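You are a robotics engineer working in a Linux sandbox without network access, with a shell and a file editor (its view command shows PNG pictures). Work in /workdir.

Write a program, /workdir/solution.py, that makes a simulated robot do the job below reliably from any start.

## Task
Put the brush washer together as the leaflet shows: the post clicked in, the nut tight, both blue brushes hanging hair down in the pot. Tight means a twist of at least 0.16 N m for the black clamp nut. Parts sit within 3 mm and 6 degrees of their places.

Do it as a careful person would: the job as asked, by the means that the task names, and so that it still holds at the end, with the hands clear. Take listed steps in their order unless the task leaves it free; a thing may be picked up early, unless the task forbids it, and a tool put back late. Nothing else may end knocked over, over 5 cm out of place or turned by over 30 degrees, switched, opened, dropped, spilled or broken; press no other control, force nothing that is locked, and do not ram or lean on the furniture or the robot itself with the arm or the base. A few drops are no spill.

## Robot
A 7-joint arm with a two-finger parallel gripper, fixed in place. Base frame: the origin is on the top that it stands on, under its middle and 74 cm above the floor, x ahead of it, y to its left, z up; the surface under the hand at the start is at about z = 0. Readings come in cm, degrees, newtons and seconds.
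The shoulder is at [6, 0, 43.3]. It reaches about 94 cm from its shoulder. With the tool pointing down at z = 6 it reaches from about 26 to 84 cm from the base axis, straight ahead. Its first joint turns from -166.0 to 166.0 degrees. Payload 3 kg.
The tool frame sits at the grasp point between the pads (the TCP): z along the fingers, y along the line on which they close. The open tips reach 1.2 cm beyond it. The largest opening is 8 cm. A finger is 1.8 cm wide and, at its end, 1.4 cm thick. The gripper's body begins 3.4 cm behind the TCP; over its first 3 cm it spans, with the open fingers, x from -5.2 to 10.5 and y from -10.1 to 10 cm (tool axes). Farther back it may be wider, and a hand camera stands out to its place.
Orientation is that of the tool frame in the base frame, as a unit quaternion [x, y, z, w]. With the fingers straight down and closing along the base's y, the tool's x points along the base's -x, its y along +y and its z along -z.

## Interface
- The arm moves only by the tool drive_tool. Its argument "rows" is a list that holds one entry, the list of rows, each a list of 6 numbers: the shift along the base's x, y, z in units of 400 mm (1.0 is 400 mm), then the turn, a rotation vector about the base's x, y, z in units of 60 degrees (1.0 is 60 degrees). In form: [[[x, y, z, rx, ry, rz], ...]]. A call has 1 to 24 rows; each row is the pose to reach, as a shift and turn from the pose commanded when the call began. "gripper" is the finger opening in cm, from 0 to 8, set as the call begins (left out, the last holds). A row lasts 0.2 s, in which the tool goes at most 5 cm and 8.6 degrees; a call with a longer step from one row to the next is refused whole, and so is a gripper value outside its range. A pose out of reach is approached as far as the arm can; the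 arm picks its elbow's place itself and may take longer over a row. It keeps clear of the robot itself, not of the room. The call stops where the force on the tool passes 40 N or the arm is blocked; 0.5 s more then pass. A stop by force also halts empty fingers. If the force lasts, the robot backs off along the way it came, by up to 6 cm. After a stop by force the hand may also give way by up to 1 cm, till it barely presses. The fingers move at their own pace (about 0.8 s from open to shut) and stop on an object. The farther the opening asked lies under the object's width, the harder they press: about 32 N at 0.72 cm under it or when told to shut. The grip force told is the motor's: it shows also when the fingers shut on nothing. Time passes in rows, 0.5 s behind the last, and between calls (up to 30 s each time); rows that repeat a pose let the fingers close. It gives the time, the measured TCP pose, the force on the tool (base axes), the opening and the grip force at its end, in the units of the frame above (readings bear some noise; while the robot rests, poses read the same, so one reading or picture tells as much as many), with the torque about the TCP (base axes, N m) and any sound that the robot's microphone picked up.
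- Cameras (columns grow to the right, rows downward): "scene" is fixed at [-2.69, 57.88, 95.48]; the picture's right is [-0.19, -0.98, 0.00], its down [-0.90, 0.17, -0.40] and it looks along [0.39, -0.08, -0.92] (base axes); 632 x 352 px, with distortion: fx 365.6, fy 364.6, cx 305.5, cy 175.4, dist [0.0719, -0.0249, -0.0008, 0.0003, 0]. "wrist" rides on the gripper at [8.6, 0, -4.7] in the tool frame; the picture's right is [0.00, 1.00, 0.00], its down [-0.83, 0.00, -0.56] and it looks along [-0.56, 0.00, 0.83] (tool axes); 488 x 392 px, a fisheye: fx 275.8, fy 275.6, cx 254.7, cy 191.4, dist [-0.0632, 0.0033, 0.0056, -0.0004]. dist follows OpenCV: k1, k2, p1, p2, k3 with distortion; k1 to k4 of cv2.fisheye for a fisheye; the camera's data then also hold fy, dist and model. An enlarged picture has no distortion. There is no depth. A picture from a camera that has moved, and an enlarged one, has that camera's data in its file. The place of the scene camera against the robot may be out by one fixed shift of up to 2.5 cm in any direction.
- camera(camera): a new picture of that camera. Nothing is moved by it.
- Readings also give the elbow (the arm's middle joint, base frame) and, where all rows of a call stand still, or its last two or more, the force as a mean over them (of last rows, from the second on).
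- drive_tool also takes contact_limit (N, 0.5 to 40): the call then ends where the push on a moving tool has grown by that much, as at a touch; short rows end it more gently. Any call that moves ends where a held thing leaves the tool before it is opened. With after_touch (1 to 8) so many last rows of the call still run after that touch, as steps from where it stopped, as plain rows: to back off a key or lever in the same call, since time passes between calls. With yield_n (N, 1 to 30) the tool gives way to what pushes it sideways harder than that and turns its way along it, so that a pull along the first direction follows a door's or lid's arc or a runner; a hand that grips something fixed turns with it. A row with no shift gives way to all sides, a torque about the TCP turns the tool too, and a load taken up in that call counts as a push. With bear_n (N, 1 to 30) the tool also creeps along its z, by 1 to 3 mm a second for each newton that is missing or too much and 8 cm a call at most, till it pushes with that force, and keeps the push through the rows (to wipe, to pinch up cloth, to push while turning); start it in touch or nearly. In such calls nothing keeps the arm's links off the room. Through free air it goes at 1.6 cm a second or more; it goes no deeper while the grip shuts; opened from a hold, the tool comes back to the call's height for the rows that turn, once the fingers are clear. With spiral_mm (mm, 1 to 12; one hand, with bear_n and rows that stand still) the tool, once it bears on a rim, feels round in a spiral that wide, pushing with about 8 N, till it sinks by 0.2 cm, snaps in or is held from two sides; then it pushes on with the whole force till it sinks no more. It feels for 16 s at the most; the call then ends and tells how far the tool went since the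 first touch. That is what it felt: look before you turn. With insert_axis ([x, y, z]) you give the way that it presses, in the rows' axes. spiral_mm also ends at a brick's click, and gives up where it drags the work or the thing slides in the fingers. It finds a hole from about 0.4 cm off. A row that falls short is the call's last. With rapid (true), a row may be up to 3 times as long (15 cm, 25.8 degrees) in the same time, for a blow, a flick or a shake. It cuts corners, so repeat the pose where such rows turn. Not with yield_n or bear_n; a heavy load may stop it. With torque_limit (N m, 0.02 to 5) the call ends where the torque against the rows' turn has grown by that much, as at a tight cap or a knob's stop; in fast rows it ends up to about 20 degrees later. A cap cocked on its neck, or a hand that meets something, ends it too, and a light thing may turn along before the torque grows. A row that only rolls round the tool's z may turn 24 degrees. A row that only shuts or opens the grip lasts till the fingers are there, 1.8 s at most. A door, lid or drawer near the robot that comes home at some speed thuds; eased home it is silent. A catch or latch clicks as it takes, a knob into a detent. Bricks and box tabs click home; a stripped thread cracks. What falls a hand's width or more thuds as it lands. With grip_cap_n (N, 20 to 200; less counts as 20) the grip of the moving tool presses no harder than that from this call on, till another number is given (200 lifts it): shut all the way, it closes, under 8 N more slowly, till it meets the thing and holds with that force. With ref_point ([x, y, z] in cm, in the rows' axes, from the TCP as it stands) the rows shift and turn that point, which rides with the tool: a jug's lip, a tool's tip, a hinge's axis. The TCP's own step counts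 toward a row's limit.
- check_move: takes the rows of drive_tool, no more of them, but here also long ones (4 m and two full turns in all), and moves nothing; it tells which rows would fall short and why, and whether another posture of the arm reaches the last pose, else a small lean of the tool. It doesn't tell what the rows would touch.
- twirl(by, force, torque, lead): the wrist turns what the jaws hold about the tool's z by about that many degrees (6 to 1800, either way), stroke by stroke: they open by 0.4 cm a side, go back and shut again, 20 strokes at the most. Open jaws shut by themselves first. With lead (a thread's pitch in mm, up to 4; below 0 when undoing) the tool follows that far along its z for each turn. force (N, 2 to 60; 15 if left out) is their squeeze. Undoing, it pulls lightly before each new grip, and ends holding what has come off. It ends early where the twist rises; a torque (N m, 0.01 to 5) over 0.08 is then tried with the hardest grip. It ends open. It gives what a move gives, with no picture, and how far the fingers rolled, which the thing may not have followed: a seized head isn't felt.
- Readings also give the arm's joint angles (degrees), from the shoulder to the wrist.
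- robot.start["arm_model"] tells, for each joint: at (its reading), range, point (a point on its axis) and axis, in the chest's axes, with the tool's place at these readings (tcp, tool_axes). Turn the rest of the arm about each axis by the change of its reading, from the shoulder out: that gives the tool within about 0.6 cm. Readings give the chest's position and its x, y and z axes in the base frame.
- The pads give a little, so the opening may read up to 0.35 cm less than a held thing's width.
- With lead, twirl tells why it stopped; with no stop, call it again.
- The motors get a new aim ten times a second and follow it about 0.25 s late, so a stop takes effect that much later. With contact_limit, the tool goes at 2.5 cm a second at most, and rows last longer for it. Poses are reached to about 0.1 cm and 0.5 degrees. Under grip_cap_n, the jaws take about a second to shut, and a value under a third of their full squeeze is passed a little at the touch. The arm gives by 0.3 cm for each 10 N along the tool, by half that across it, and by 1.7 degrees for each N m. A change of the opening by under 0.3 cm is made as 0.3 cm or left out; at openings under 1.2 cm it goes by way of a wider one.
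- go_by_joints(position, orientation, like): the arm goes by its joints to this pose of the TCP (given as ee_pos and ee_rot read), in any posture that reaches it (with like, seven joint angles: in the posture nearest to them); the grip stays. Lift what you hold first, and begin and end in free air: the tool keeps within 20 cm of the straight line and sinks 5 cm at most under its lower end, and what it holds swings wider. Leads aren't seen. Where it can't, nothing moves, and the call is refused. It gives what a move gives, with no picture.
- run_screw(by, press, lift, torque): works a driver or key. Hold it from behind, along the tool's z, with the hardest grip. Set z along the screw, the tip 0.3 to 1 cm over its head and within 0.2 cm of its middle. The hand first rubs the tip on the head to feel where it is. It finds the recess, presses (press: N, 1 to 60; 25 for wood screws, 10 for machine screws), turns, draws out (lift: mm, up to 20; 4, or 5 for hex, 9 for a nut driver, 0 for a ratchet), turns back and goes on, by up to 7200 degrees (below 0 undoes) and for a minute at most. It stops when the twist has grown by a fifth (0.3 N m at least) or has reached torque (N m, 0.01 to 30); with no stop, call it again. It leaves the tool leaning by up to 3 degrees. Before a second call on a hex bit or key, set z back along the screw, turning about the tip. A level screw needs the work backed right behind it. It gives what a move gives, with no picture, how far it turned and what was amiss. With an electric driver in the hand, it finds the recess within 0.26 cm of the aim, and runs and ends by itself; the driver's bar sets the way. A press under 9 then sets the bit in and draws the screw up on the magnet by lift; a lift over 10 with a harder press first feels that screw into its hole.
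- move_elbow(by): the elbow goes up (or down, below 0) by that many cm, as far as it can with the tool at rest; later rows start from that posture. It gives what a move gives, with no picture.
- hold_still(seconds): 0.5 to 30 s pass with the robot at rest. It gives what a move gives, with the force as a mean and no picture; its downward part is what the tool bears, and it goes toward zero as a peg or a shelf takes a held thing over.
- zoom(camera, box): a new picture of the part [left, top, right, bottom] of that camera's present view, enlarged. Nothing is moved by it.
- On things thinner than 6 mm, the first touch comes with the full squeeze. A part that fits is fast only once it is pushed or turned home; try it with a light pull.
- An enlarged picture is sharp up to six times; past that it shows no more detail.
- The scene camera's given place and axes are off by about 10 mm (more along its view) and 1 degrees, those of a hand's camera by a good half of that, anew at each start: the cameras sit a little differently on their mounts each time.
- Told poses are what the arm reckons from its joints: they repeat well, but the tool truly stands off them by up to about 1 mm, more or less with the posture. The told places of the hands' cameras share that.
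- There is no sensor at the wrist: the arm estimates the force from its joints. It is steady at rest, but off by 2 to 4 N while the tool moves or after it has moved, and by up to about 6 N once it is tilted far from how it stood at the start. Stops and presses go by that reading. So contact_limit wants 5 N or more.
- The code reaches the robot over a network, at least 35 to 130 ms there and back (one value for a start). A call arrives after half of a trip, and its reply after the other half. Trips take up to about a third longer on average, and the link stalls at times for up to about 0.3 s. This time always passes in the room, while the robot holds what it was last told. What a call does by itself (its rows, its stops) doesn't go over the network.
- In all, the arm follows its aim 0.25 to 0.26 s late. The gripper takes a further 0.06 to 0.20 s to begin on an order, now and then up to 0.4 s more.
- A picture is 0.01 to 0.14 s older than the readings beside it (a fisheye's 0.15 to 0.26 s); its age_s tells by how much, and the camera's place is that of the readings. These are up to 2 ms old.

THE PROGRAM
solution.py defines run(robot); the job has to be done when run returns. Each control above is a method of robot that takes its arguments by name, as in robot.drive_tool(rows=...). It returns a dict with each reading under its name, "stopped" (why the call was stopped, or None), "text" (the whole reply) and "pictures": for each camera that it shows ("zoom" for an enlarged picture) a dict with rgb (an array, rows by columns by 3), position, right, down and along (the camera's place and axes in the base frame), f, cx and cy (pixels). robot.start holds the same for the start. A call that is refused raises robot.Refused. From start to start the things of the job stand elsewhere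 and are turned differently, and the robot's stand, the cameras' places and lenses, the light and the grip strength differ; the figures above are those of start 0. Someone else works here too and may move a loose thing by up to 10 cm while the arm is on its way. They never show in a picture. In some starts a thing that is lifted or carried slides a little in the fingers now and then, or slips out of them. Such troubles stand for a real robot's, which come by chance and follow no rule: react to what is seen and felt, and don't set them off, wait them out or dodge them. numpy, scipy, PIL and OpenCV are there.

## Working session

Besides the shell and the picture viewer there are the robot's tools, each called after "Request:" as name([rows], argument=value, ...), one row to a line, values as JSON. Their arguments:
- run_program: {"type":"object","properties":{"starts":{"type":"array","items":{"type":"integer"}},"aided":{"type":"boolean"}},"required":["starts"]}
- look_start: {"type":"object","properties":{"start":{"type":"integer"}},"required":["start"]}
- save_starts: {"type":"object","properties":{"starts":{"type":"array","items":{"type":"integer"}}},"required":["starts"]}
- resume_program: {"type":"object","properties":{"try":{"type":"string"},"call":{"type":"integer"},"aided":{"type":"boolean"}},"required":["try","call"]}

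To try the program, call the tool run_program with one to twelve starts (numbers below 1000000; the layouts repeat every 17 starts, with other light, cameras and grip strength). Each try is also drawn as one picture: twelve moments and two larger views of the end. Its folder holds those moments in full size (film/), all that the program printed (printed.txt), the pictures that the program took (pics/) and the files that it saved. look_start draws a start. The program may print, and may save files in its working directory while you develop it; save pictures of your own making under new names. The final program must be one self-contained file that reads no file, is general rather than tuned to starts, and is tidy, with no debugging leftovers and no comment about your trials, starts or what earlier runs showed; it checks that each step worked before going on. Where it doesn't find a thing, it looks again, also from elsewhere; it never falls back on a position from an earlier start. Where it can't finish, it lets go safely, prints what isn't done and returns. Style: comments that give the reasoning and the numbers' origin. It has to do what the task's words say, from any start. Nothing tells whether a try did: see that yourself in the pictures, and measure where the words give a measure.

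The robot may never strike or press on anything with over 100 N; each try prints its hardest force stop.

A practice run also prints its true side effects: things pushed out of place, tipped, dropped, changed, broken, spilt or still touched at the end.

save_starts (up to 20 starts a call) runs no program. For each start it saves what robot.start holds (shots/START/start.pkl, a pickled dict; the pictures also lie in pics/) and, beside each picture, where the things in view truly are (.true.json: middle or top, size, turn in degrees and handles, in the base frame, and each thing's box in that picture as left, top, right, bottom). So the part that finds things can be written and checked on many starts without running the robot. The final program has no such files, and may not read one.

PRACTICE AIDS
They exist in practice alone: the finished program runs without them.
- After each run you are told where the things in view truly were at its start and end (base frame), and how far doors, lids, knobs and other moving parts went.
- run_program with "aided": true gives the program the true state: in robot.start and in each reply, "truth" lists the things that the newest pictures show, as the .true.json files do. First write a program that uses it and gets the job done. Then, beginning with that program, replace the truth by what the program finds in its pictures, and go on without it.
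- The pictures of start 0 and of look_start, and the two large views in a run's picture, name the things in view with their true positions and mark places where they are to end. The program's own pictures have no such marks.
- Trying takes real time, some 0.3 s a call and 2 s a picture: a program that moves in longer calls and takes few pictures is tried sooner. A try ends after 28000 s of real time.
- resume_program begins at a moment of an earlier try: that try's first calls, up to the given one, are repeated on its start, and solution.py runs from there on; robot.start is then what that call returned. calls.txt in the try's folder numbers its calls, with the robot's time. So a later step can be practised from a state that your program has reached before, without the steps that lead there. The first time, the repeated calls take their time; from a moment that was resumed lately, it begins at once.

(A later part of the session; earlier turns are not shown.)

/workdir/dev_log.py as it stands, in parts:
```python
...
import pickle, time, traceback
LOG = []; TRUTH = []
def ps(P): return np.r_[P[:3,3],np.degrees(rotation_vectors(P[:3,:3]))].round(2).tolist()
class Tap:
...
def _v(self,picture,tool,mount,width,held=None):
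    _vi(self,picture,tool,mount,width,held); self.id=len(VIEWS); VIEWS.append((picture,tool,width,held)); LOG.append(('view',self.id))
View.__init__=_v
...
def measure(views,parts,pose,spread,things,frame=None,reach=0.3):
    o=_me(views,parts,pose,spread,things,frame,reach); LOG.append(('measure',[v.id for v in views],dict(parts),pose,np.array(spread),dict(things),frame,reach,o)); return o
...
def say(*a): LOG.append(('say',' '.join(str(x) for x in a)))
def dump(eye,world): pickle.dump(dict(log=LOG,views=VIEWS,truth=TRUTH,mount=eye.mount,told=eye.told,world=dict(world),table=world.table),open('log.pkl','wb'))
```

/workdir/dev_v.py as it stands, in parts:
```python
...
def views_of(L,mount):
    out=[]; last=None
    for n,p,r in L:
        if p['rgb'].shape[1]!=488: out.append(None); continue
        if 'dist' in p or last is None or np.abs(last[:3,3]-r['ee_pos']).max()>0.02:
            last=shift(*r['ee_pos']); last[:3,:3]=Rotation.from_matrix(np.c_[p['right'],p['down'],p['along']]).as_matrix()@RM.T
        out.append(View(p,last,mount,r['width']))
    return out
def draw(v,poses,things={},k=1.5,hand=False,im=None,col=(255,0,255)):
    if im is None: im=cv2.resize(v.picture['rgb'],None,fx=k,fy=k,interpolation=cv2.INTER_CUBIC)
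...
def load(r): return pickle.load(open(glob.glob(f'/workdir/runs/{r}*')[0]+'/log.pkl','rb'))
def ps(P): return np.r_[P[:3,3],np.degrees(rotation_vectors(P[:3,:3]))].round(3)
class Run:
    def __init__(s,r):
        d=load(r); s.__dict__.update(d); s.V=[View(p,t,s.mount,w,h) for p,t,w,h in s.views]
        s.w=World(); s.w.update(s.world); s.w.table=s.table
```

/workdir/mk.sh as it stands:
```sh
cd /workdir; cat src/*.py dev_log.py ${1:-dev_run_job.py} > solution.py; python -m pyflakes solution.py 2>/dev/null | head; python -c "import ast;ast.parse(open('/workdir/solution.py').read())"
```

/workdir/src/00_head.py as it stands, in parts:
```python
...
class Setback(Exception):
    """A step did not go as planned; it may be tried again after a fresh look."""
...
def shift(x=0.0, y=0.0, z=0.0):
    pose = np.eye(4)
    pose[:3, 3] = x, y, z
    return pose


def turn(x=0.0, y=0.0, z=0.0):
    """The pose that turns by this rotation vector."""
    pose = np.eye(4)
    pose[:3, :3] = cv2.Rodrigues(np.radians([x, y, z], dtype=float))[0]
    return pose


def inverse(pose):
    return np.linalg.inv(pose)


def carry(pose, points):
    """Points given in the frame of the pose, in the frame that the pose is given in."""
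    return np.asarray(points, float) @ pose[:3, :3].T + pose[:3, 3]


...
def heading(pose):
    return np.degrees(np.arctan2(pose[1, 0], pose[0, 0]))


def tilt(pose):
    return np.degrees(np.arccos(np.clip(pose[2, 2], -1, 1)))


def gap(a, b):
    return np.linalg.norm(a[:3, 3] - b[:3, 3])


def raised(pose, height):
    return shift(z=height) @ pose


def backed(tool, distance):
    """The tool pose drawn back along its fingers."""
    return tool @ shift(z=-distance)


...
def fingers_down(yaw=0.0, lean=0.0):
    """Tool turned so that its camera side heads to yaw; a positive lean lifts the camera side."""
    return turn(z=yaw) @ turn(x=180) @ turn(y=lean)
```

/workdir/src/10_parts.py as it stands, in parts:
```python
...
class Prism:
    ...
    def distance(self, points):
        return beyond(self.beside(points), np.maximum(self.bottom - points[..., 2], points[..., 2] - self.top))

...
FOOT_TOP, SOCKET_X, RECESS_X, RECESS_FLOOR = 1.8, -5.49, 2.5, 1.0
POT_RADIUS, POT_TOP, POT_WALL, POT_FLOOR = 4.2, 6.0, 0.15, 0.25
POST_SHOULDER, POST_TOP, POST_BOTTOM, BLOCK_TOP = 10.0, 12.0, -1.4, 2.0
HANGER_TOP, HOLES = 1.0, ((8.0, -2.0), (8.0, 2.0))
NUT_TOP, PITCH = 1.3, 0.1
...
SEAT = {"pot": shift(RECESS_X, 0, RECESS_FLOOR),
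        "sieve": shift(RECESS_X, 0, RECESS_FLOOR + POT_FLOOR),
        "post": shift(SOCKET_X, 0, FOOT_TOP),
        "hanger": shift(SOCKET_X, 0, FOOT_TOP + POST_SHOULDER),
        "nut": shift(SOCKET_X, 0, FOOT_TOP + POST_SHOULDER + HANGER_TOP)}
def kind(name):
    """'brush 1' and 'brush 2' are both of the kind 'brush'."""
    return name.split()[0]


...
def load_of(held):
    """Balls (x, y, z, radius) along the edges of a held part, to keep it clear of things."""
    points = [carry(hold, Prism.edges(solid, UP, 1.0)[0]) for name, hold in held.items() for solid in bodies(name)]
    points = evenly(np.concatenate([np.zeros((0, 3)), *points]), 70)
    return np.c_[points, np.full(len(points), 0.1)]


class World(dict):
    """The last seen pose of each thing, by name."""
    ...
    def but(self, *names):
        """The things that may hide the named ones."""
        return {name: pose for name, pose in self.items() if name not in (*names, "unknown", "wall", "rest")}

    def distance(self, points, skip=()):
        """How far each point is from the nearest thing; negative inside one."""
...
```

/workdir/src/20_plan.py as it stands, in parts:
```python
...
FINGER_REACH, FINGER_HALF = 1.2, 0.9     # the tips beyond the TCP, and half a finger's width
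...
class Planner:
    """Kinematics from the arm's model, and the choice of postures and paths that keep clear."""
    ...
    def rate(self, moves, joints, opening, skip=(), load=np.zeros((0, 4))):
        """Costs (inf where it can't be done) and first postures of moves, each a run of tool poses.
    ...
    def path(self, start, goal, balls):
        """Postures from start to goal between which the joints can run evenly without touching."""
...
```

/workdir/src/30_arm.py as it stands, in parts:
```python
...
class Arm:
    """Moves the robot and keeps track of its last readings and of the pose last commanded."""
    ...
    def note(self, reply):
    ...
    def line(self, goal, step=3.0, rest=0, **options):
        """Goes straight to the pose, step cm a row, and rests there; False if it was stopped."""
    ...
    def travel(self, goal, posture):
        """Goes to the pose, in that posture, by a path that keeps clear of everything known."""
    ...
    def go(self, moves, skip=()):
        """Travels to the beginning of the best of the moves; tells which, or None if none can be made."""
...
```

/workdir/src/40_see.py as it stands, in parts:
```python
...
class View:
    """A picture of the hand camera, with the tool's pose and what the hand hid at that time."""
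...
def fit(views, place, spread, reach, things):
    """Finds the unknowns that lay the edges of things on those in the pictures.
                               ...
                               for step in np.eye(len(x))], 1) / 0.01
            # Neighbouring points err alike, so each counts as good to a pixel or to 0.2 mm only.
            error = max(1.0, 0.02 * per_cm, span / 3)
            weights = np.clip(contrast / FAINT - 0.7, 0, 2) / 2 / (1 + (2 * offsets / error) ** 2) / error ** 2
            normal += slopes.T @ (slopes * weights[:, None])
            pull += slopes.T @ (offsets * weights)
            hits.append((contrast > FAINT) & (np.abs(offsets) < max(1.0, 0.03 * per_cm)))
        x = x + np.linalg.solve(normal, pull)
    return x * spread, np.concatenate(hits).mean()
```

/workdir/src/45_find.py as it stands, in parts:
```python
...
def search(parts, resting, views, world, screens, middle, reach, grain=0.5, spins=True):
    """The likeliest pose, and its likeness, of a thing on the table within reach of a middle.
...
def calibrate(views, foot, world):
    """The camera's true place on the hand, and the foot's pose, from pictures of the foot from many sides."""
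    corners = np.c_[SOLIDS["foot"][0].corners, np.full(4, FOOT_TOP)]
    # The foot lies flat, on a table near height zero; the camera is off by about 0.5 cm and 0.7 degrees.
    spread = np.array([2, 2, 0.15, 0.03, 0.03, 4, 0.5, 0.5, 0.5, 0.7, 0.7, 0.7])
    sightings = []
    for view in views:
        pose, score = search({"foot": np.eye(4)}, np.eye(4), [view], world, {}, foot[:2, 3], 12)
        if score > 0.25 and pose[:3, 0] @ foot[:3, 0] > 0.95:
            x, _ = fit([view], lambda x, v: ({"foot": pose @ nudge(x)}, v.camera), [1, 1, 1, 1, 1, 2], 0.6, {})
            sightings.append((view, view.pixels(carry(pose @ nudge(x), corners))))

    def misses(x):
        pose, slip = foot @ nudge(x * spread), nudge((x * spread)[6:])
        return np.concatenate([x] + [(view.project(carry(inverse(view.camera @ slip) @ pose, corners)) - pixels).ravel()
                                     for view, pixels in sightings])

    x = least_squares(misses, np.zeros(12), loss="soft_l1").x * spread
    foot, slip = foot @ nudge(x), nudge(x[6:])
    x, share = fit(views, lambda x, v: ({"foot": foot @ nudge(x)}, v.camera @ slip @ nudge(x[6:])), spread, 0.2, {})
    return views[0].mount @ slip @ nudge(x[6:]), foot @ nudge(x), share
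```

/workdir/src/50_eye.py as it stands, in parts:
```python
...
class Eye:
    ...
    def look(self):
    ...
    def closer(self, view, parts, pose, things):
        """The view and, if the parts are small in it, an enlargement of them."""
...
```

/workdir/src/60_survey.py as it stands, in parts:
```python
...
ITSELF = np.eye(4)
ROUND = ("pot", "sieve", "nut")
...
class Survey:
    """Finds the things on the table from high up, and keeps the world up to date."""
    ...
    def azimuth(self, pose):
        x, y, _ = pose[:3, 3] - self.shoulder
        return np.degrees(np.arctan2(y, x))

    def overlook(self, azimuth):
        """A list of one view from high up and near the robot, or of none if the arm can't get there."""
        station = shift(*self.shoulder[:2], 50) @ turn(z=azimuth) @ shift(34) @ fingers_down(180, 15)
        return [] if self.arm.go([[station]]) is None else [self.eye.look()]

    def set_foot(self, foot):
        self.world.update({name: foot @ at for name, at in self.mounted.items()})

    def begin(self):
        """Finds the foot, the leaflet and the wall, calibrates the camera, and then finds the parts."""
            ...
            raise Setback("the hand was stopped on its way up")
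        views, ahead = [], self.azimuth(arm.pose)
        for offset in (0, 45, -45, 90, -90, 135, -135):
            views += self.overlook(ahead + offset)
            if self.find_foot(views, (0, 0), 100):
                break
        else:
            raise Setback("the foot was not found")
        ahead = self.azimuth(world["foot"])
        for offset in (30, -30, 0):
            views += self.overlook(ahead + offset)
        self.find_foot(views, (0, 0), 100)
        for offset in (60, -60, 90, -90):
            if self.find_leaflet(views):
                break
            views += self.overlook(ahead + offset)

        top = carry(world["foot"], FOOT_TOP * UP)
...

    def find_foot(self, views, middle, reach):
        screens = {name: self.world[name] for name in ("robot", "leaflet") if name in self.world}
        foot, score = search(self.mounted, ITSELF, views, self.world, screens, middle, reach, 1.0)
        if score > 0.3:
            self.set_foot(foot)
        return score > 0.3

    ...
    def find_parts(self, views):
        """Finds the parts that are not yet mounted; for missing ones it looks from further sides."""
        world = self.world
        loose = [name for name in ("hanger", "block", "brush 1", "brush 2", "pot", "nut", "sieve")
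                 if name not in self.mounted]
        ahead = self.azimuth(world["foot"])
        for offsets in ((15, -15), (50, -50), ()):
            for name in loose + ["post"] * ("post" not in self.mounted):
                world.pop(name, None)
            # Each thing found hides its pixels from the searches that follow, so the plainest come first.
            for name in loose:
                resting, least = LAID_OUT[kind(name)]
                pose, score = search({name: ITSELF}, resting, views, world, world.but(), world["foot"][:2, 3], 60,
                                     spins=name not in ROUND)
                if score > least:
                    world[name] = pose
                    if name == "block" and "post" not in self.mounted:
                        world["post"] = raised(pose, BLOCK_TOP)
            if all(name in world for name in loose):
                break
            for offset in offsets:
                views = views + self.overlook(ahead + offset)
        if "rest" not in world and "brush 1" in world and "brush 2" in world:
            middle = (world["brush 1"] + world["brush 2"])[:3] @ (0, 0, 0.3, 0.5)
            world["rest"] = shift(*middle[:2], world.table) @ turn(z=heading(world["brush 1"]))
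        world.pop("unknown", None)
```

```bash
cd /workdir; python - <<'E'
import re
def sub(f,a,b):
    s=open(f).read(); assert s.count(a)==1,(f,a,s.count(a)); open(f,'w').write(s.replace(a,b))
sub('src/10_parts.py','4.2, 6.0, 0.15, 0.25','4.2, 6.0, 0.15, 0.4')
sub('src/40_see.py','    return x * spread, np.concatenate(hits).mean()','    # A handful of points proves little, however well they fit.\n    return x * spread, np.concatenate(hits).sum() / (len(np.concatenate(hits)) + 10)')
sub('src/45_find.py','on a table near height zero; the camera','on a table at height zero as far as the arm can tell; the camera')
sub('src/45_find.py','[2, 2, 0.15, 0.03','[2, 2, 0.04, 0.03')
sub('src/60_survey.py','''                 if name not in self.mounted]''','''                 if name not in self.mounted and name not in self.arm.held]''')
sub('src/60_survey.py','''    def find_foot(self''','''    def again(self):
        """Looks the table over anew, after something was not as expected."""
        ahead = self.azimuth(self.world["foot"])
        views = [view for offset in (30, -30, 0) for view in self.overlook(ahead + offset)]
        if not self.find_foot(views, self.world["foot"][:2, 3], 25):
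            raise Setback("the foot was not found again")
        self.find_parts(views)

    def find_foot(self''')
sub('src/60_survey.py','''            for name in loose + ["post"] * ("post" not in self.mounted):''','''            for name in loose + ["post"] * in_block:''')
sub('src/60_survey.py','''if name == "block" and "post" not in self.mounted:''','''if name == "block" and in_block:''')
sub('src/60_survey.py','''        ahead = self.azimuth(world["foot"])
        for offsets''','''        in_block = "post" not in self.mounted and "post" not in self.arm.held
        ahead = self.azimuth(world["foot"])
        for offsets''')
E
cat > src/70_job.py <<'E'
# ---------------------------------------------------------------- handling the parts

class Handling(NamedTuple):
    """How a kind of part is gripped and set in."""
    spot: tuple                          # where the TCP goes, in the part's frame
    spins: tuple                         # turns of the hand about the part's axis that grip it alike
    leans: tuple                         # and its leans about the closing line
    opening: float                       # of the fingers, before and after the grip
    width: float                         # as the fingers read it when it is held
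    entry: float                         # how far above its seat it first meets the other parts
    slack: float                         # how far above its seat it may come to a stop once it is in
    sides: tuple = (0.0,)                # how far beside the spot the fingers close


ANY_SPIN = tuple(range(0, 360, 30))
HANDLING = {
    # The pot is wider than the fingers open, so it is taken by its wall.
    "pot": Handling((0, 0, 5.0), ANY_SPIN, (0, 15, -15, 30, -30), 3.0, 0.45, 0.8, 0.35, (4.125, -4.125)),
    "sieve": Handling((0, 0, 6.3), ANY_SPIN, (0, 15, -15, 30, -30, 42, -42), 3.0, 1.3, 5.8, 0.5),
    "post": Handling((0, 0, 9.25), (0, 90, 180, 270), (0, 15, -15, 30, -30), 4.0, 1.6, 1.4, 0.6),
    # The hanger's sides are parallel at its wide end only.
    "hanger": Handling((7.95, 0, 1.0), (0, 180), (0, 10, -10, 20, -20, 30, -30), 8.0, 6.35, 2.0, 0.35),
    # The nut slides over the stud's end till its thread bears, 0.6 above its seat.
    "nut": Handling((0, 0, 1.55), ANY_SPIN, (0, 15, -15, 30, -30), 5.0, 2.7, 1.0, 0.85),
    # A brush is taken across its collar; the hand then lies nearly level when the brush hangs.
    "brush": Handling((0, 0, 1.6), tuple(range(0, 360, 15)), (75, 82, 90, 105, -65, -75, -90, -105), 3.0, 1.25, 8.5, 0.8),
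}
STANDOFF = 9.0                           # the hand looks at a part from this far back
TOUCH = 7.0                              # a touch, clear of the 4 N that the force errs by in motion
ASSEMBLY = ("foot", "pot", "sieve", "post", "hanger")
TWIST = 0.3                              # N m: the 0.16 asked for, and the 0.12 that the reading errs by


class Job:
    def __init__(self, robot):
        self.robot, self.world = robot, World()
        self.planner = Planner(robot.start, self.world)
        self.arm = Arm(robot, self.planner)
        self.eye = Eye(robot, self.arm)
        self.survey = Survey(self.arm, self.eye, self.world)
        self.mounted = self.survey.mounted

    # ---- planning

    def seats(self, name):
        """The poses in the foot's frame in which the part would be mounted."""
        if name == "hanger":
            return [SEAT[name]]
        places = [SEAT.get(name)]
        if kind(name) == "brush":
            places = [self.mounted["hanger"] @ shift(x, y, HANGER_TOP) for x, y in HOLES]
            places = [at for at in places if all(gap(at, other) > 2 for other in self.mounted.values())]
            # The hole farther from the robot is filled first, while no other brush stands in the way.
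            places = [max(places, key=lambda at: gap(self.world["foot"] @ at, shift(*self.planner.shoulder)))]
        return [at @ turn(z=spin) for at in places for spin in HANDLING[kind(name)].spins]

    def spare_places(self, name):
        """Poses for the part on free spots of the table, between the places where things were found."""
        world, resting = self.world, RESTING[kind(name)]
        spots = np.array([a + (b - a) * part for a in self.ground for b in self.ground for part in (0.25, 0.5)])
        room = world.distance(spots, ("table", name))
        # The arm is most at ease about 50 cm from its shoulder.
        ease = np.minimum(room, 14) - 0.3 * np.abs(np.linalg.norm((spots - self.planner.shoulder)[:, :2], axis=1) - 50)
        return [shift(*spots[ease.argmax()]) @ turn(z=yaw) @ resting @ turn(z=spin)
                for yaw in ANY_SPIN for spin in self.spins_alike(name)]

    def spins_alike(self, name):
        return (0, 15, -15) if kind(name) == "brush" else (0,)

    def grips(self, name):
        """The tool poses that would grip the part where it is, from above and clear of what it lies on."""
        how, pose = HANDLING[kind(name)], self.world[name]
        tips = [(x, y, FINGER_REACH) for x in (-FINGER_HALF, FINGER_HALF) for y in (-how.width / 2, how.width / 2)]
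        tools = [pose @ shift(*how.spot) @ turn(z=spin) @ shift(y=side) @ fingers_down(0, lean)
                 for spin in how.spins for side in how.sides for lean in how.leans]
        floor = self.world.table + 0.15 + REST_FLOOR * (kind(name) == "brush" and pose[2, 3] > self.world.table + 1.2)
        return [raised(tool, max(floor - carry(tool, tips)[:, 2].min(), 0))
                for tool in tools if tool[2, 2] < -0.6 and abs(tool[2, 1]) < 0.3]

    def ways_in(self, hold, places, entry):
        """For each place the hand's move: above it, down to it, and back from it."""
        return [[raised(goal, entry + 3), goal, backed(goal, STANDOFF)] for goal in places @ inverse(hold)]

    def plan(self, name, places, entry):
        """The grip and the posture that best serve both to take the part and to set it in one of the places."""
        how, world = HANDLING[kind(name)], self.world
        tools = self.grips(name)
        costs, postures = self.planner.rate([[backed(tool, STANDOFF), tool, raised(tool, 3)] for tool in tools],
                                            self.arm.joints, how.opening, (name, "block", "rest"))
        costs += [8 * (1 + tool[2, 2]) + 5 * abs(tool[2, 1]) for tool in tools]      # upright is best
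        pose, options = world.pop(name), []
        for i in np.argsort(costs)[:np.isfinite(costs).sum()]:
            hold = inverse(tools[i]) @ pose
            cost = self.planner.rate(self.ways_in(hold, places, entry), postures[i], how.opening, ASSEMBLY,
                                     load_of({name: hold}))[0].min()
            if np.isfinite(cost):
                options.append((costs[i] + cost, i))
            if len(options) == 10:
                break
        world[name] = pose
        say("plan", name, [round(c, 1) for c, _ in sorted(options)[:1]], [ps(inverse(pose) @ tools[i]) for _, i in sorted(options)[:1]])
        return (tools[min(options)[1]], postures[min(options)[1]]) if options else None

    # ---- taking

    def sight(self, name, view):
        """Measures a part where it stands, in the view from the standoff; gives the pictures used."""
        world, expected = self.world, self.world[name]
        # The bright steel of the post hardly shows against the table; the block that it stands in does.
        parts = {"block": shift(z=-BLOCK_TOP), name: ITSELF} if name == "post" else {name: ITSELF}
        resting = turn(z=-heading(expected)) @ shift(*-expected[:2, 3], -world.table) @ expected
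        others = world.but(*parts)
        pose, score = search(parts, resting, [view], world, others, expected[:2, 3], 14, spins=name not in ROUND)
        if score < 0.15:
            raise Setback(f"the {name} is not where it was")
        if name == "post" or name in ROUND:
            step = 90 if name == "post" else 0.1
            pose = pose @ turn(z=step * round((heading(expected) - heading(pose)) / step))
        views = self.eye.closer(view, parts, pose, others)
        pose, share = measure(views, parts, pose, (0.3, 0.3, 0.03, 0.1, 0.1, 2), others)
        world.update({part: pose @ at for part, at in parts.items()})
        say("sight", name, round(score, 2), round(share, 2), ps(inverse(expected) @ pose))
        if gap(pose, expected) > 2 or pose[:3, 0] @ expected[:3, 0] < 0.98:
            raise Setback(f"the {name} has moved")
        return parts, views

    def take(self, name, tool, posture):
        how, arm, world = HANDLING[kind(name)], self.arm, self.world
        grip = inverse(world[name]) @ tool
        arm.grip(how.opening)
        arm.travel(backed(tool, STANDOFF), posture)
        parts, views = self.sight(name, self.eye.look())
        tool = world[name] @ grip
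        if not (arm.line(backed(tool, 5), contact_limit=TOUCH) and arm.line(backed(tool, 0.4), 0.4, contact_limit=TOUCH)):
            raise Setback(f"the hand met something on its way to the {name}")
        # A second look from so much nearer tells depth from place, and shows that the part is still there.
        others = world.but(*parts)
        near = self.eye.closer(self.eye.look(), parts, world[name], others)
        pose, share = measure(views + near, parts, world[name], (0.2, 0.2, 0.05, 0.1, 0.1, 1), others)
        still = measure(near, parts, pose, (0.03,) * 6, others, reach=0.05)[1]
        say("near", name, round(share, 2), round(still, 2), ps(inverse(world[name]) @ pose))
        if still < 0.25:
            raise Setback(f"the {name} is not between the fingers")
        world[name] = pose
        arm.aim = arm.pose
        if not arm.line(pose @ grip, 0.15, rest=1, contact_limit=TOUCH):
            arm.line(backed(arm.pose, 0.1))
        # Closing, the fingers centre the part between them and square it; the rest stays as it was.
        x, _, z = (inverse(arm.pose) @ pose @ grip)[:3, 3]
        width = arm.grip(0)
        say("width", name, width, arm.force)
        if abs(width - how.width) > 0.3:
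            arm.grip(how.opening)
            raise Setback(f"the fingers closed to {width:.1f} cm on the {name}")
        self.origin = world.pop(name)
        arm.held = {name: shift(x, 0, z) @ inverse(grip)}
        self.first_hold, self.error = dict(arm.held), ITSELF
        self.error = self.apparent_slip(self.eye.look())
        arm.line(raised(arm.aim, 3), 0.6)
        self.check_hold(self.eye.look())

    def apparent_slip(self, view):
        """How the pictures show the part moved in the fingers, which let it slide and swing about the closing line."""
        views = self.eye.closer(view, self.arm.held, view.tool, {})
        pose, share = measure(views, self.first_hold, view.tool, (0.2, 0.02, 0.2, 0.2, 2, 0.2), {}, view.tool)
        say("hold", *self.first_hold, round(share, 2), self.arm.width, ps(inverse(view.tool) @ pose @ inverse(self.error)), ps(self.error) if self.error is not ITSELF else "")
        return inverse(view.tool) @ pose

    def check_hold(self, view):
        arm = self.arm
        (name, hold), = self.first_hold.items()
        if abs(arm.width - HANDLING[kind(name)].width) > 0.3:
            arm.held = {}
            raise Setback(f"the {name} slipped out of the fingers")
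        slip = self.apparent_slip(view) @ inverse(self.error)
        if gap(slip, ITSELF) > 0.25 or tilt(slip) > 2:
            arm.held = {name: slip @ hold}

    # ---- setting down

    def track_foot(self, view):
        """Measures the foot anew, with the hanger if that is clamped to it; False if it isn't where it was."""
        foot = self.world["foot"]
        parts = {name: self.mounted[name] for name in (("foot", "hanger") if "nut" in self.mounted else ("foot",))}
        others = self.world.but(*parts)
        pose, share = measure(self.eye.closer(view, parts, foot, others), parts, foot,
                              (0.15, 0.15, 1e-3, 1e-3, 1e-3, 0.7), others, reach=0.5)
        say("foot", round(share, 2), ps(inverse(foot) @ pose))
        if share > 0.5:
            self.survey.set_foot(pose)
        return share > 0.5

    def bring(self, name):
        """Carries the held part to just above its seat; gives the seat and the tool pose that puts it there."""
        how, arm, world, seats = HANDLING[kind(name)], self.arm, self.world, self.seats(name)
        ways = self.ways_in(arm.held[name], world["foot"] @ seats, how.entry)
        if kind(name) == "brush":
            # With the hand level, the fingers hide the hanger unless it looks from farther back first.
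            ways = [[backed(way[0], STANDOFF), *way] for way in ways]
        choice = arm.go(ways, ASSEMBLY)
        if choice is None:
            raise Setback(f"the {name} can't be brought to its place as it is held")
        view = self.eye.look()
        self.check_hold(view)
        if not self.track_foot(view):
            raise Setback("the foot is not where it was")
        for height in (3, 0.4):
            arm.line(raised(world["foot"] @ seats[choice] @ inverse(arm.held[name]), how.entry + height), 1.5)
        self.check_hold(self.eye.look())
        goal = world["foot"] @ seats[choice] @ inverse(arm.held[name])
        # Steering from where the hand truly stands takes out what the arm falls short by.
        arm.aim = arm.pose
        arm.line(raised(goal, how.entry + 0.3), rest=1)
        return seats[choice], goal

    def lower(self, goal):
        """Lowers the hand till it touches; tells how far above the goal that is."""
        touched = not self.arm.line(raised(goal, -0.2), 0.15, contact_limit=TOUCH)
        say("lower", touched, round(self.arm.pose[2, 3] - goal[2, 3], 2), ps(inverse(goal) @ self.arm.pose), self.arm.force)
        return self.arm.pose[2, 3] - goal[2, 3]

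    def insert(self, name):
        """Sets the held part into its seat and gives that seat."""
        how, arm = HANDLING[kind(name)], self.arm
        seat, goal = self.bring(name)
        arm.heard = ""
        if self.lower(goal) > how.slack and name in ("pot", "post", "nut"):
            arm.note(self.robot.drive_tool(rows=[[[0.0] * 6] * 3], bear_n=8, spiral_mm=4, insert_axis=[0, 0, -1]))
            arm.aim = arm.pose
            say("spiral", arm.reply["stopped"], ps(inverse(goal) @ arm.pose))
            self.lower(raised(arm.pose, goal[2, 3] - arm.pose[2, 3]))
        self.check_hold(self.eye.look())
        miss = inverse(self.world["foot"] @ seat) @ arm.pose @ arm.held[name]
        say("miss", name, ps(miss))
        if miss[2, 3] > how.slack:
            arm.line(raised(arm.aim, how.entry + 1 - miss[2, 3]), 0.5)
            raise Setback(f"the {name} stopped {miss[2, 3]:.1f} cm above its seat")
        return seat

    def press_home(self):
        """Presses the post down ever harder, till it clicks."""
        arm = self.arm
        touch, resting = arm.aim, arm.force[2]
        # The arm gives by 0.3 cm for each 10 N, and the click takes 25 N at the most.
        for depth in np.arange(0.3, 2.2, 0.15):
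            if "snap" in arm.heard or arm.force[2] - resting > 29 or not arm.line(raised(touch, -depth), 0.1, rest=2):
                break
        say("press", arm.heard, arm.force, depth)
        arm.aim = raised(touch, arm.aim[2, 3] - touch[2, 3])
        arm.line(raised(arm.aim, arm.pose[2, 3] - arm.aim[2, 3]), 0.2)
        if "snap" not in arm.heard:
            raise Setback("the post did not click in")

    def tighten(self):
        """Screws down the nut that sits on the stud, with the hand upright."""
        arm = self.arm
        middle = carry(arm.pose @ arm.held["nut"], HANDLING["nut"].spot)
        upright = shift(*middle) @ fingers_down(heading(arm.pose))
        if tilt(inverse(upright) @ arm.pose) > 2:
            arm.grip(HANDLING["nut"].opening)
            arm.line(upright, rest=1)
        arm.held, turned = {}, 0
        for _ in range(8):
            reply = arm.note(self.robot.twirl(by=1800, force=15, torque=TWIST, lead=10 * PITCH))
            arm.aim, turned = arm.pose, turned + reply["fingers rolled"]
            say("twirl", turned, reply["stopped"], arm.heard, ps(inverse(upright) @ arm.pose))
            if reply["stopped"] and "twist" not in reply["stopped"]:
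                raise Setback(f"the nut could not be turned ({reply['stopped']})")
            # It has six turns to go; a twist that rises much sooner is not that of the seat.
            if reply["stopped"] and turned > 1500:
                return
        raise Setback("the nut did not come tight")

    def let_go(self, name):
        arm = self.arm
        arm.grip(HANDLING[kind(name)].opening)
        arm.held = {}
        arm.line(backed(arm.aim, STANDOFF), 1.5)

    def set_aside(self, name, places):
        """Puts the held part down in one of the places."""
        arm = self.arm
        choice = arm.go(self.ways_in(arm.held[name], places, 1.5), ("block", "rest"))
        if choice is None:
            raise Setback(f"the {name} can't be put down as it is held")
        self.check_hold(self.eye.look())
        self.lower(places[choice] @ inverse(arm.held[name]))
        self.world[name] = places[choice]
        self.let_go(name)

    def confirm(self, name, seat):
        view = self.eye.look()
        self.world[name] = self.world["foot"] @ seat
        self.track_foot(view)
        # Till the nut clamps it, the hanger droops as far as the play of its square hole lets it.
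        seat = seat @ DROOP if name == "hanger" else seat
        place, others = self.world["foot"] @ seat, self.world.but(name)
        parts = {name: ITSELF}
        pose, share = measure(self.eye.closer(view, parts, place, others), parts, place, (0.15, 0.15, 0.1, 2, 2, 2), others)
        say("confirm", name, round(share, 2), ps(inverse(place) @ pose))
        self.mounted[name] = seat
        self.survey.set_foot(self.world["foot"])

    def mount(self, name):
        how, world = HANDLING[kind(name)], self.world
        if not self.arm.held:
            if name not in world:
                raise Setback(f"the {name} was not found")
            plan = self.plan(name, world["foot"] @ self.seats(name), how.entry)
            if plan is None:
                # No grip serves both here and at the seat, so it is first moved to a handier place.
                places = self.spare_places(name)
                plan = self.plan(name, places, 1.5)
                if plan is None:
                    raise Setback(f"the {name} can't be gripped where it is")
                self.take(name, *plan)
                self.set_aside(name, places)
                return
            self.take(name, *plan)
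        seat = self.insert(name)
        if name == "post":
            self.press_home()
        if name == "nut":
            self.tighten()
            self.mounted["hanger"] = SEAT["hanger"]
        self.let_go(name)
        self.confirm(name, seat)

    def recover(self):
        arm = self.arm
        arm.line(raised(arm.aim, 6), 1.0, contact_limit=2 * TOUCH)
        self.survey.again()

    def assemble(self):
        self.survey.begin()
        self.ground = [np.r_[pose[:2, 3], self.world.table] for name, pose in self.world.but("robot", "leaflet").items()]
        for name in ORDER:
            for _ in range(6):
                try:
                    say("==", name, self.robot.n)
                    self.mount(name)
                except Setback as setback:
                    print(f"Looking again: {setback}.")
                    say("setback", setback, self.robot.n)
                    self.recover()
                if name in self.mounted:
                    break
            else:
                raise Setback(f"the {name} could not be mounted")


ORDER = ("pot", "sieve", "post", "hanger", "nut", "brush 1", "brush 2")
DROOP = shift(0.8) @ turn(y=6) @ shift(-0.8)
REST_FLOOR = 0.4
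RESTING = {"brush": shift(z=0.7) @ turn(x=90), "pot": ITSELF, "sieve": ITSELF, "hanger": ITSELF, "nut": ITSELF, "post": shift(z=-POST_BOTTOM)}
E
cat > dev_run_job.py <<'E'
def run(robot):
    robot=Tap(robot); job=Job(robot); robot.job=job
    try: job.assemble()
    except Exception as e: say(traceback.format_exc()); print(repr(e))
    dump(job.eye,job.world); print(len(job.mounted)-1,'mounted')
E
python - <<'E'
s=open('/workdir/dev_log.py').read()
s=s.replace("s.n=0\n","s.n=0; s.job=None\n").replace("            return o\n        return g","            if s.job: STATE.append((s.n,dict(s.job.world),dict(s.job.arm.held)))\n            return o\n        return g").replace("LOG = []; TRUTH = []","LOG = []; TRUTH = []; STATE = []").replace("truth=TRUTH,","truth=TRUTH,state=STATE,")
s=s.replace("VIEWS.append((picture,tool,width,held))","VIEWS.append(({**picture,'rgb':cv2.imencode('.png',picture['rgb'])[1]},tool,width,held))")
open('/workdir/dev_log.py','w').write(s)
s=open('/workdir/dev_v.py').read()
s=s.replace("s.V=[View(p,t,s.mount,w,h) for p,t,w,h in s.views]","s.V=Lazy(s)").replace("class Run:","""class Lazy:
    def __init__(s,R): s.R=R; s.c={}
    def __len__(s): return len(s.R.views)
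    def __getitem__(s,i):
        if i not in s.c:
            p,t,w,h=s.R.views[i]
            if p['rgb'].ndim<3: p={**p,'rgb':cv2.imdecode(p['rgb'],1)}
            s.c[i]=View(p,t,s.R.mount,w,h)
        return s.c[i]
class Run:""")
open('/workdir/dev_v.py','w').write(s)
E
cat > tmp/t8.py <<'E'
import sys; sys.path.insert(0,'.')
from dev_v import *
import time
def say(*a): pass
import dev_v; dev_v.say=say
class Rb:
    def __init__(s,k): s.start=pickle.load(open(f'shots/{k}/start.pkl','rb'))
WS=pickle.load(open('tmp/worlds.pkl','rb'))
for k in (list(map(int,sys.argv[1:])) or WS):
    j=Job(Rb(k)); j.world.update(WS[k][0]); j.world.table=WS[k][1]; o=[k]; t=time.time()
    j.ground=[np.r_[pose[:2,3],j.world.table] for name,pose in j.world.but("robot","leaflet").items()]
    for n in ORDER:
        seats=j.seats(n); places=j.world['foot']@seats; e=HANDLING[kind(n)].entry
        if kind(n)!='brush': j.mounted[n]=seats[0]; j.survey.set_foot(j.world['foot']); continue
        p=j.plan(n,places,e)
        if p is None:
            sp=j.spare_places(n); p=j.plan(n,sp,1.5)
            if p is not None:
                hold=inverse(p[0])@j.world.pop(n); c,q=j.planner.rate(j.ways_in(hold,sp,1.5),p[1],3,(),load_of({n:hold})); j.world[n]=sp[c.argmin()]; o.append('STOP %s room %.0f'%(j.world[n][:2,3].round(),j.world.distance(j.world[n][None,:3,3],('table',n))[0])); p=j.plan(n,places,e)
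        if p is None: o.append(n+' NONE'); j.mounted[n]=seats[0]
        else:
            hold=inverse(p[0])@j.world.pop(n); c,q=j.planner.rate([[backed(w[0],9),*w] for w in j.ways_in(hold,places,e)],p[1],HANDLING[kind(n)].opening,ASSEMBLY,load_of({n:hold})); i=c.argmin()
            c0=j.planner.rate([[backed(p[0],9),p[0],raised(p[0],3)]],p[1],3,(n,'block','rest'))[0][0]
            g=places[i]@inverse(hold); o.append('%s l%d/%d c%.1f/%.1f'%(n[:3],180-tilt(p[0]),np.sign(g[2,0])*(180-tilt(g)),c0,c[i])); j.mounted[n]=seats[i]
        j.survey.set_foot(j.world['foot'])
    print(*o,round(time.time()-t),sep=' | ')
E
python tmp/t8.py; sh mk.sh
```

```text
0 | bru l25/-64 c1.2/4.0 | bru l0/89 c0.0/1.9 | 2
1 | bru l0/90 c0.2/2.0 | bru l0/90 c0.0/1.9 | 2
2 | bru l25/-65 c0.9/2.3 | bru l15/-74 c0.1/1.7 | 2
3 | bru l0/89 c0.2/1.9 | bru l0/89 c0.0/1.9 | 2
4 | bru l8/81 c0.3/1.9 | bru l8/81 c0.0/1.5 | 2
5 | bru l0/89 c0.7/1.8 | bru l0/90 c0.3/1.7 | 2
6 | STOP [37. 41.] room 10 | bru l25/-65 c1.5/2.7 | bru l14/89 c5.2/2.0 | 3
7 | bru l0/89 c3.8/4.1 | bru l14/89 c4.5/2.1 | 1
8 | bru l8/81 c0.4/1.7 | bru l0/89 c0.0/1.9 | 2
9 | bru l28/-65 c1.6/2.2 | bru l0/89 c0.2/2.2 | 2
10 | bru l0/90 c0.9/2.1 | bru l0/90 c0.5/2.0 | 2
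11 | bru l15/75 c0.6/1.6 | bru l8/82 c0.1/1.8 | 2
29 | STOP [70.  1.] room 14 | bru l14/-75 c0.0/1.5 | bru l14/90 c4.3/2.3 | 2
14 | bru l0/89 c0.2/2.0 | bru l0/89 c0.0/2.1 | 1
15 | bru l8/82 c0.9/3.9 | bru l16/81 c1.8/6.9 | 1
16 | STOP [28. 34.] room 14 | bru l14/74 c0.9/2.3 | bru l14/89 c1.1/3.2 | 3
```

Request:
run_program(starts=[1,2,3,4,6,7], aided=true)

```text
start 1: the program ran to its end; ended at 544 s after 340 calls; force stops 0; side effects: none; picture: runs/015_start1/film.png
truly, at the start (base frame, cm): brush washer foot middle [19.9, 51.2, 0.9], turned -47.0 degrees; steel rinsing pot middle [21.5, 33.5, 3.0], turned -10.0 degrees; rinsing sieve middle [26.9, 22.1, 3.5], turned -123.0 degrees; red brush hanger middle [14.8, 79.9, 0.5], turned -98.0 degrees; blue wash brush middle [36.8, 27.8, 1.6], turned 0.0 degrees; blue wash brush middle [41.6, 27.8, 1.6], turned 0.0 degrees; square washer post middle [23.2, 68.0, 7.3], turned -117.0 degrees; black clamp nut middle [31.9, 69.6, 0.7], turned 61.0 degrees; double brush rest middle [39.2, 27.2, 0.8], turned -90.0 degrees
truly, at the end (base frame, cm): brush washer foot middle [19.8, 51.2, 0.9], turned -47.0 degrees; steel rinsing pot middle [21.5, 49.5, 4.0], turned 3.0 degrees; rinsing sieve middle [21.5, 49.5, 4.9], turned -111.0 degrees; red brush hanger middle [18.8, 52.3, 12.3], turned -48.0 degrees; blue wash brush middle [22.9, 50.7, 12.8], turned 131.0 degrees; blue wash brush middle [20.1, 48.0, 12.8], turned 133.0 degrees; black clamp nut middle [16.1, 55.2, 13.5], turned 53.0 degrees; small peg block middle [23.2, 68.0, 1.0], turned -117.0 degrees; leaflet middle [54.6, 66.7, 13.3], turned -88.0 degrees
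7 mounted

start 2: the program ran to its end; ended at 666 s after 397 calls; force stops 0; side effects: bw brush1 is still touched; picture: runs/015_start2/film.png
truly, at the start (base frame, cm): brush washer foot middle [19.4, 47.7, 0.9], turned 38.0 degrees; steel rinsing pot middle [38.8, 45.2, 3.0], turned 27.0 degrees; rinsing sieve middle [44.6, 73.1, 3.5], turned 58.0 degrees; red brush hanger middle [-11.5, 36.5, 0.5], turned 20.0 degrees; blue wash brush middle [18.7, 65.6, 1.6], turned 115.0 degrees; blue wash brush middle [16.7, 70.0, 1.6], turned 115.0 degrees; square washer post middle [10.3, 36.0, 7.3], turned 16.0 degrees; black clamp nut middle [12.2, 54.1, 0.7], turned -77.0 degrees; small peg block middle [10.3, 36.0, 1.0], turned 16.0 degrees; double brush rest middle [18.2, 68.1, 0.8], turned 25.0 degrees
truly, at the end (base frame, cm): brush washer foot middle [19.5, 47.6, 0.9], turned 37.0 degrees; steel rinsing pot middle [21.5, 49.2, 4.0], turned 39.0 degrees; rinsing sieve middle [21.6, 49.5, 4.9], turned -115.0 degrees; red brush hanger middle [18.4, 46.7, 12.3], turned 36.0 degrees; blue wash brush middle [18.7, 65.6, 1.6], turned 117.0 degrees; blue wash brush middle [14.8, 31.0, 49.7], turned -117.0 degrees; square washer post middle [15.1, 44.3, 7.1], turned 37.0 degrees; black clamp nut middle [15.1, 44.3, 13.5], turned -108.0 degrees
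Looking again: the hand met something on its way to the pot.
Looking again: the foot is not where it was.
Looking again: the foot is not where it was.
Looking again: the foot is not where it was.
Looking again: the foot is not where it was.
Looking again: the foot is not where it was.
Looking again: the foot is not where it was.
Setback('the brush 1 could not be mounted')
5 mounted

start 3: the program ran to its end; ended at 593 s after 379 calls; force stops 0; side effects: bw brush0 is still touched; picture: runs/015_start3/film.png
truly, at the start (base frame, cm): brush washer foot middle [49.6, 30.4, 0.9], turned -78.0 degrees; steel rinsing pot middle [37.9, 20.6, 3.0], turned -143.0 degrees; rinsing sieve middle [64.7, 9.4, 3.5], turned 25.0 degrees; red brush hanger middle [77.7, 44.1, 0.5], turned -125.0 degrees; blue wash brush middle [44.8, 7.5, 1.6], turned -78.0 degrees; blue wash brush middle [45.8, 2.8, 1.6], turned -78.0 degrees; square washer post middle [59.7, 40.6, 7.3], turned -147.0 degrees; black clamp nut middle [67.6, 20.5, 0.7], turned -107.0 degrees; double brush rest middle [44.7, 5.0, 0.8], turned -168.0 degrees
truly, at the end (base frame, cm): brush washer foot middle [49.6, 30.4, 0.9], turned -78.0 degrees; steel rinsing pot middle [50.1, 28.1, 4.0], turned -160.0 degrees; rinsing sieve middle [50.1, 28.1, 4.9], turned 37.0 degrees; red brush hanger middle [49.2, 31.9, 12.3], turned -79.0 degrees; blue wash brush middle [34.9, 20.3, 49.4], turned -144.0 degrees; blue wash brush middle [45.8, 2.8, 1.6], turned -78.0 degrees; square washer post middle [48.4, 35.8, 7.1], turned -168.0 degrees; black clamp nut middle [48.4, 35.8, 13.5], turned -108.0 degrees
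Looking again: the foot is not where it was.
Looking again: the foot is not where it was.
Looking again: the foot is not where it was.
Looking again: the foot is not where it was.
Looking again: the foot is not where it was.
Looking again: the foot is not where it was.
Setback('the brush 1 could not be mounted')
5 mounted

start 4: the program ran to its end; ended at 547 s after 340 calls; force stops 0; side effects: none; picture: runs/015_start4/film.png
truly, at the start (base frame, cm): brush washer foot middle [9.0, 50.5, 0.9], turned 22.0 degrees; steel rinsing pot middle [18.3, 24.9, 3.0], turned 1.0 degrees; rinsing sieve middle [27.7, 44.2, 3.5], turned -176.0 degrees; red brush hanger middle [30.7, 77.5, 0.5], turned -88.0 degrees; blue wash brush middle [42.6, 43.2, 1.6], turned -31.0 degrees; blue wash brush middle [46.7, 40.7, 1.6], turned -31.0 degrees; square washer post middle [23.5, 56.7, 7.3], turned -92.0 degrees; black clamp nut middle [31.5, 66.1, 0.7], turned 164.0 degrees; double brush rest middle [44.3, 41.5, 0.8], turned -121.0 degrees; small peg block middle [23.5, 56.7, 1.0], turned -92.0 degrees
truly, at the end (base frame, cm): brush washer foot middle [9.0, 50.4, 0.9], turned 22.0 degrees; steel rinsing pot middle [11.4, 51.3, 4.0], turned -37.0 degrees; rinsing sieve middle [11.3, 51.3, 4.9], turned 177.0 degrees; red brush hanger middle [7.7, 49.8, 12.3], turned 22.0 degrees; blue wash brush middle [12.1, 49.4, 12.8], turned -158.0 degrees; blue wash brush middle [10.5, 53.2, 12.8], turned -157.0 degrees; square washer post middle [4.0, 48.3, 7.1], turned -68.0 degrees; black clamp nut middle [4.0, 48.3, 13.5], turned 168.0 degrees; small peg block middle [23.5, 56.7, 1.0], turned -92.0 degrees; double brush rest middle [44.3, 41.5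, 0.8], turned -121.0 degrees; leaflet middle [51.8, 74.9, 13.3], turned -94.0 degrees
7 mounted

start 6: the program ran to its end; ended at 479 s after 349 calls; force stops 0; side effects: bw arm is still touched; picture: runs/015_start6/film.png
truly, at the start (base frame, cm): brush washer foot middle [21.0, 46.1, 0.9], turned 45.0 degrees; steel rinsing pot middle [37.3, 42.1, 3.0], turned -48.0 degrees; rinsing sieve middle [44.9, 53.9, 3.5], turned 90.0 degrees; red brush hanger middle [2.1, 33.9, 0.5], turned 3.0 degrees; blue wash brush middle [35.3, 69.8, 1.6], turned 97.0 degrees; blue wash brush middle [34.7, 74.5, 1.6], turned 97.0 degrees; square washer post middle [28.9, 28.2, 7.3], turned 83.0 degrees; black clamp nut middle [8.2, 50.4, 0.7], turned 105.0 degrees; leaflet middle [-16.8, 51.4, 13.3], turned 34.0 degrees; small peg block middle [28.9, 28.2, 1.0], turned 83.0 degrees; double brush rest middle [35.6, 72.2, 0.8], turned 7.0 degrees
truly, at the end (base frame, cm): brush washer foot middle [20.9, 46.1, 0.9], turned 45.0 degrees; steel rinsing pot middle [22.6, 47.9, 4.0], turned -31.0 degrees; rinsing sieve middle [22.8, 47.8, 4.9], turned 105.0 degrees; red brush hanger middle [33.9, 11.2, 47.7], turned 22.0 degrees; blue wash brush middle [35.3, 69.8, 1.6], turned 97.0 degrees; blue wash brush middle [34.7, 74.5, 1.6], turned 97.0 degrees; square washer post middle [17.1, 42.2, 7.1], turned 134.0 degrees; black clamp nut middle [8.2, 50.4, 0.7], turned 105.0 degrees
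Looking again: the hand met something on its way to the hanger.
Looking again: the foot is not where it was.
Looking again: the foot is not where it was.
Looking again: the foot is not where it was.
Looking again: the foot is not where it was.
Looking again: the foot is not where it was.
Setback('the hanger could not be mounted')
3 mounted

start 7: the program ran to its end; ended at 529 s after 288 calls; force stops 0; side effects: none; picture: runs/015_start7/film.png
truly, at the start (base frame, cm): brush washer foot middle [71.3, 16.4, 0.9], turned -82.0 degrees; steel rinsing pot middle [55.6, 53.5, 3.0], turned 89.0 degrees; rinsing sieve middle [56.6, 18.7, 3.5], turned 159.0 degrees; red brush hanger middle [31.0, 20.4, 0.5], turned 13.0 degrees; blue wash brush middle [72.5, 35.4, 1.6], turned 97.0 degrees; blue wash brush middle [71.9, 40.1, 1.6], turned 97.0 degrees; square washer post middle [43.7, 27.2, 7.3], turned -14.0 degrees; black clamp nut middle [50.8, 35.2, 0.7], turned 153.0 degrees; leaflet middle [14.5, 44.6, 13.3], turned -12.0 degrees; small peg block middle [43.7, 27.2, 1.0], turned -14.0 degrees
truly, at the end (base frame, cm): brush washer foot middle [71.3, 16.4, 0.9], turned -82.0 degrees; steel rinsing pot middle [27.2, 19.5, 3.6], turned 65.0 degrees; rinsing sieve middle [56.6, 18.7, 3.5], turned 159.0 degrees; red brush hanger middle [31.1, 20.5, 0.5], turned 12.0 degrees; blue wash brush middle [72.5, 35.4, 1.6], turned 97.0 degrees; blue wash brush middle [71.9, 40.1, 1.6], turned 97.0 degrees; square washer post middle [43.7, 27.2, 7.3], turned -14.0 degrees; black clamp nut middle [50.8, 35.2, 0.7], turned 153.0 degrees
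Looking again: the pot stopped 0.7 cm above its seat.
Looking again: the pot stopped 1.4 cm above its seat.
Looking again: the pot stopped 1.4 cm above its seat.
Looking again: the arm was stopped on its way (the held thing left the tool; the commanded pose is now the measured one).
Looking again: the pot slipped out of the fingers.
Looking again: the hand met something on its way to the pot.
Setback('the pot could not be mounted')
0 mounted
```

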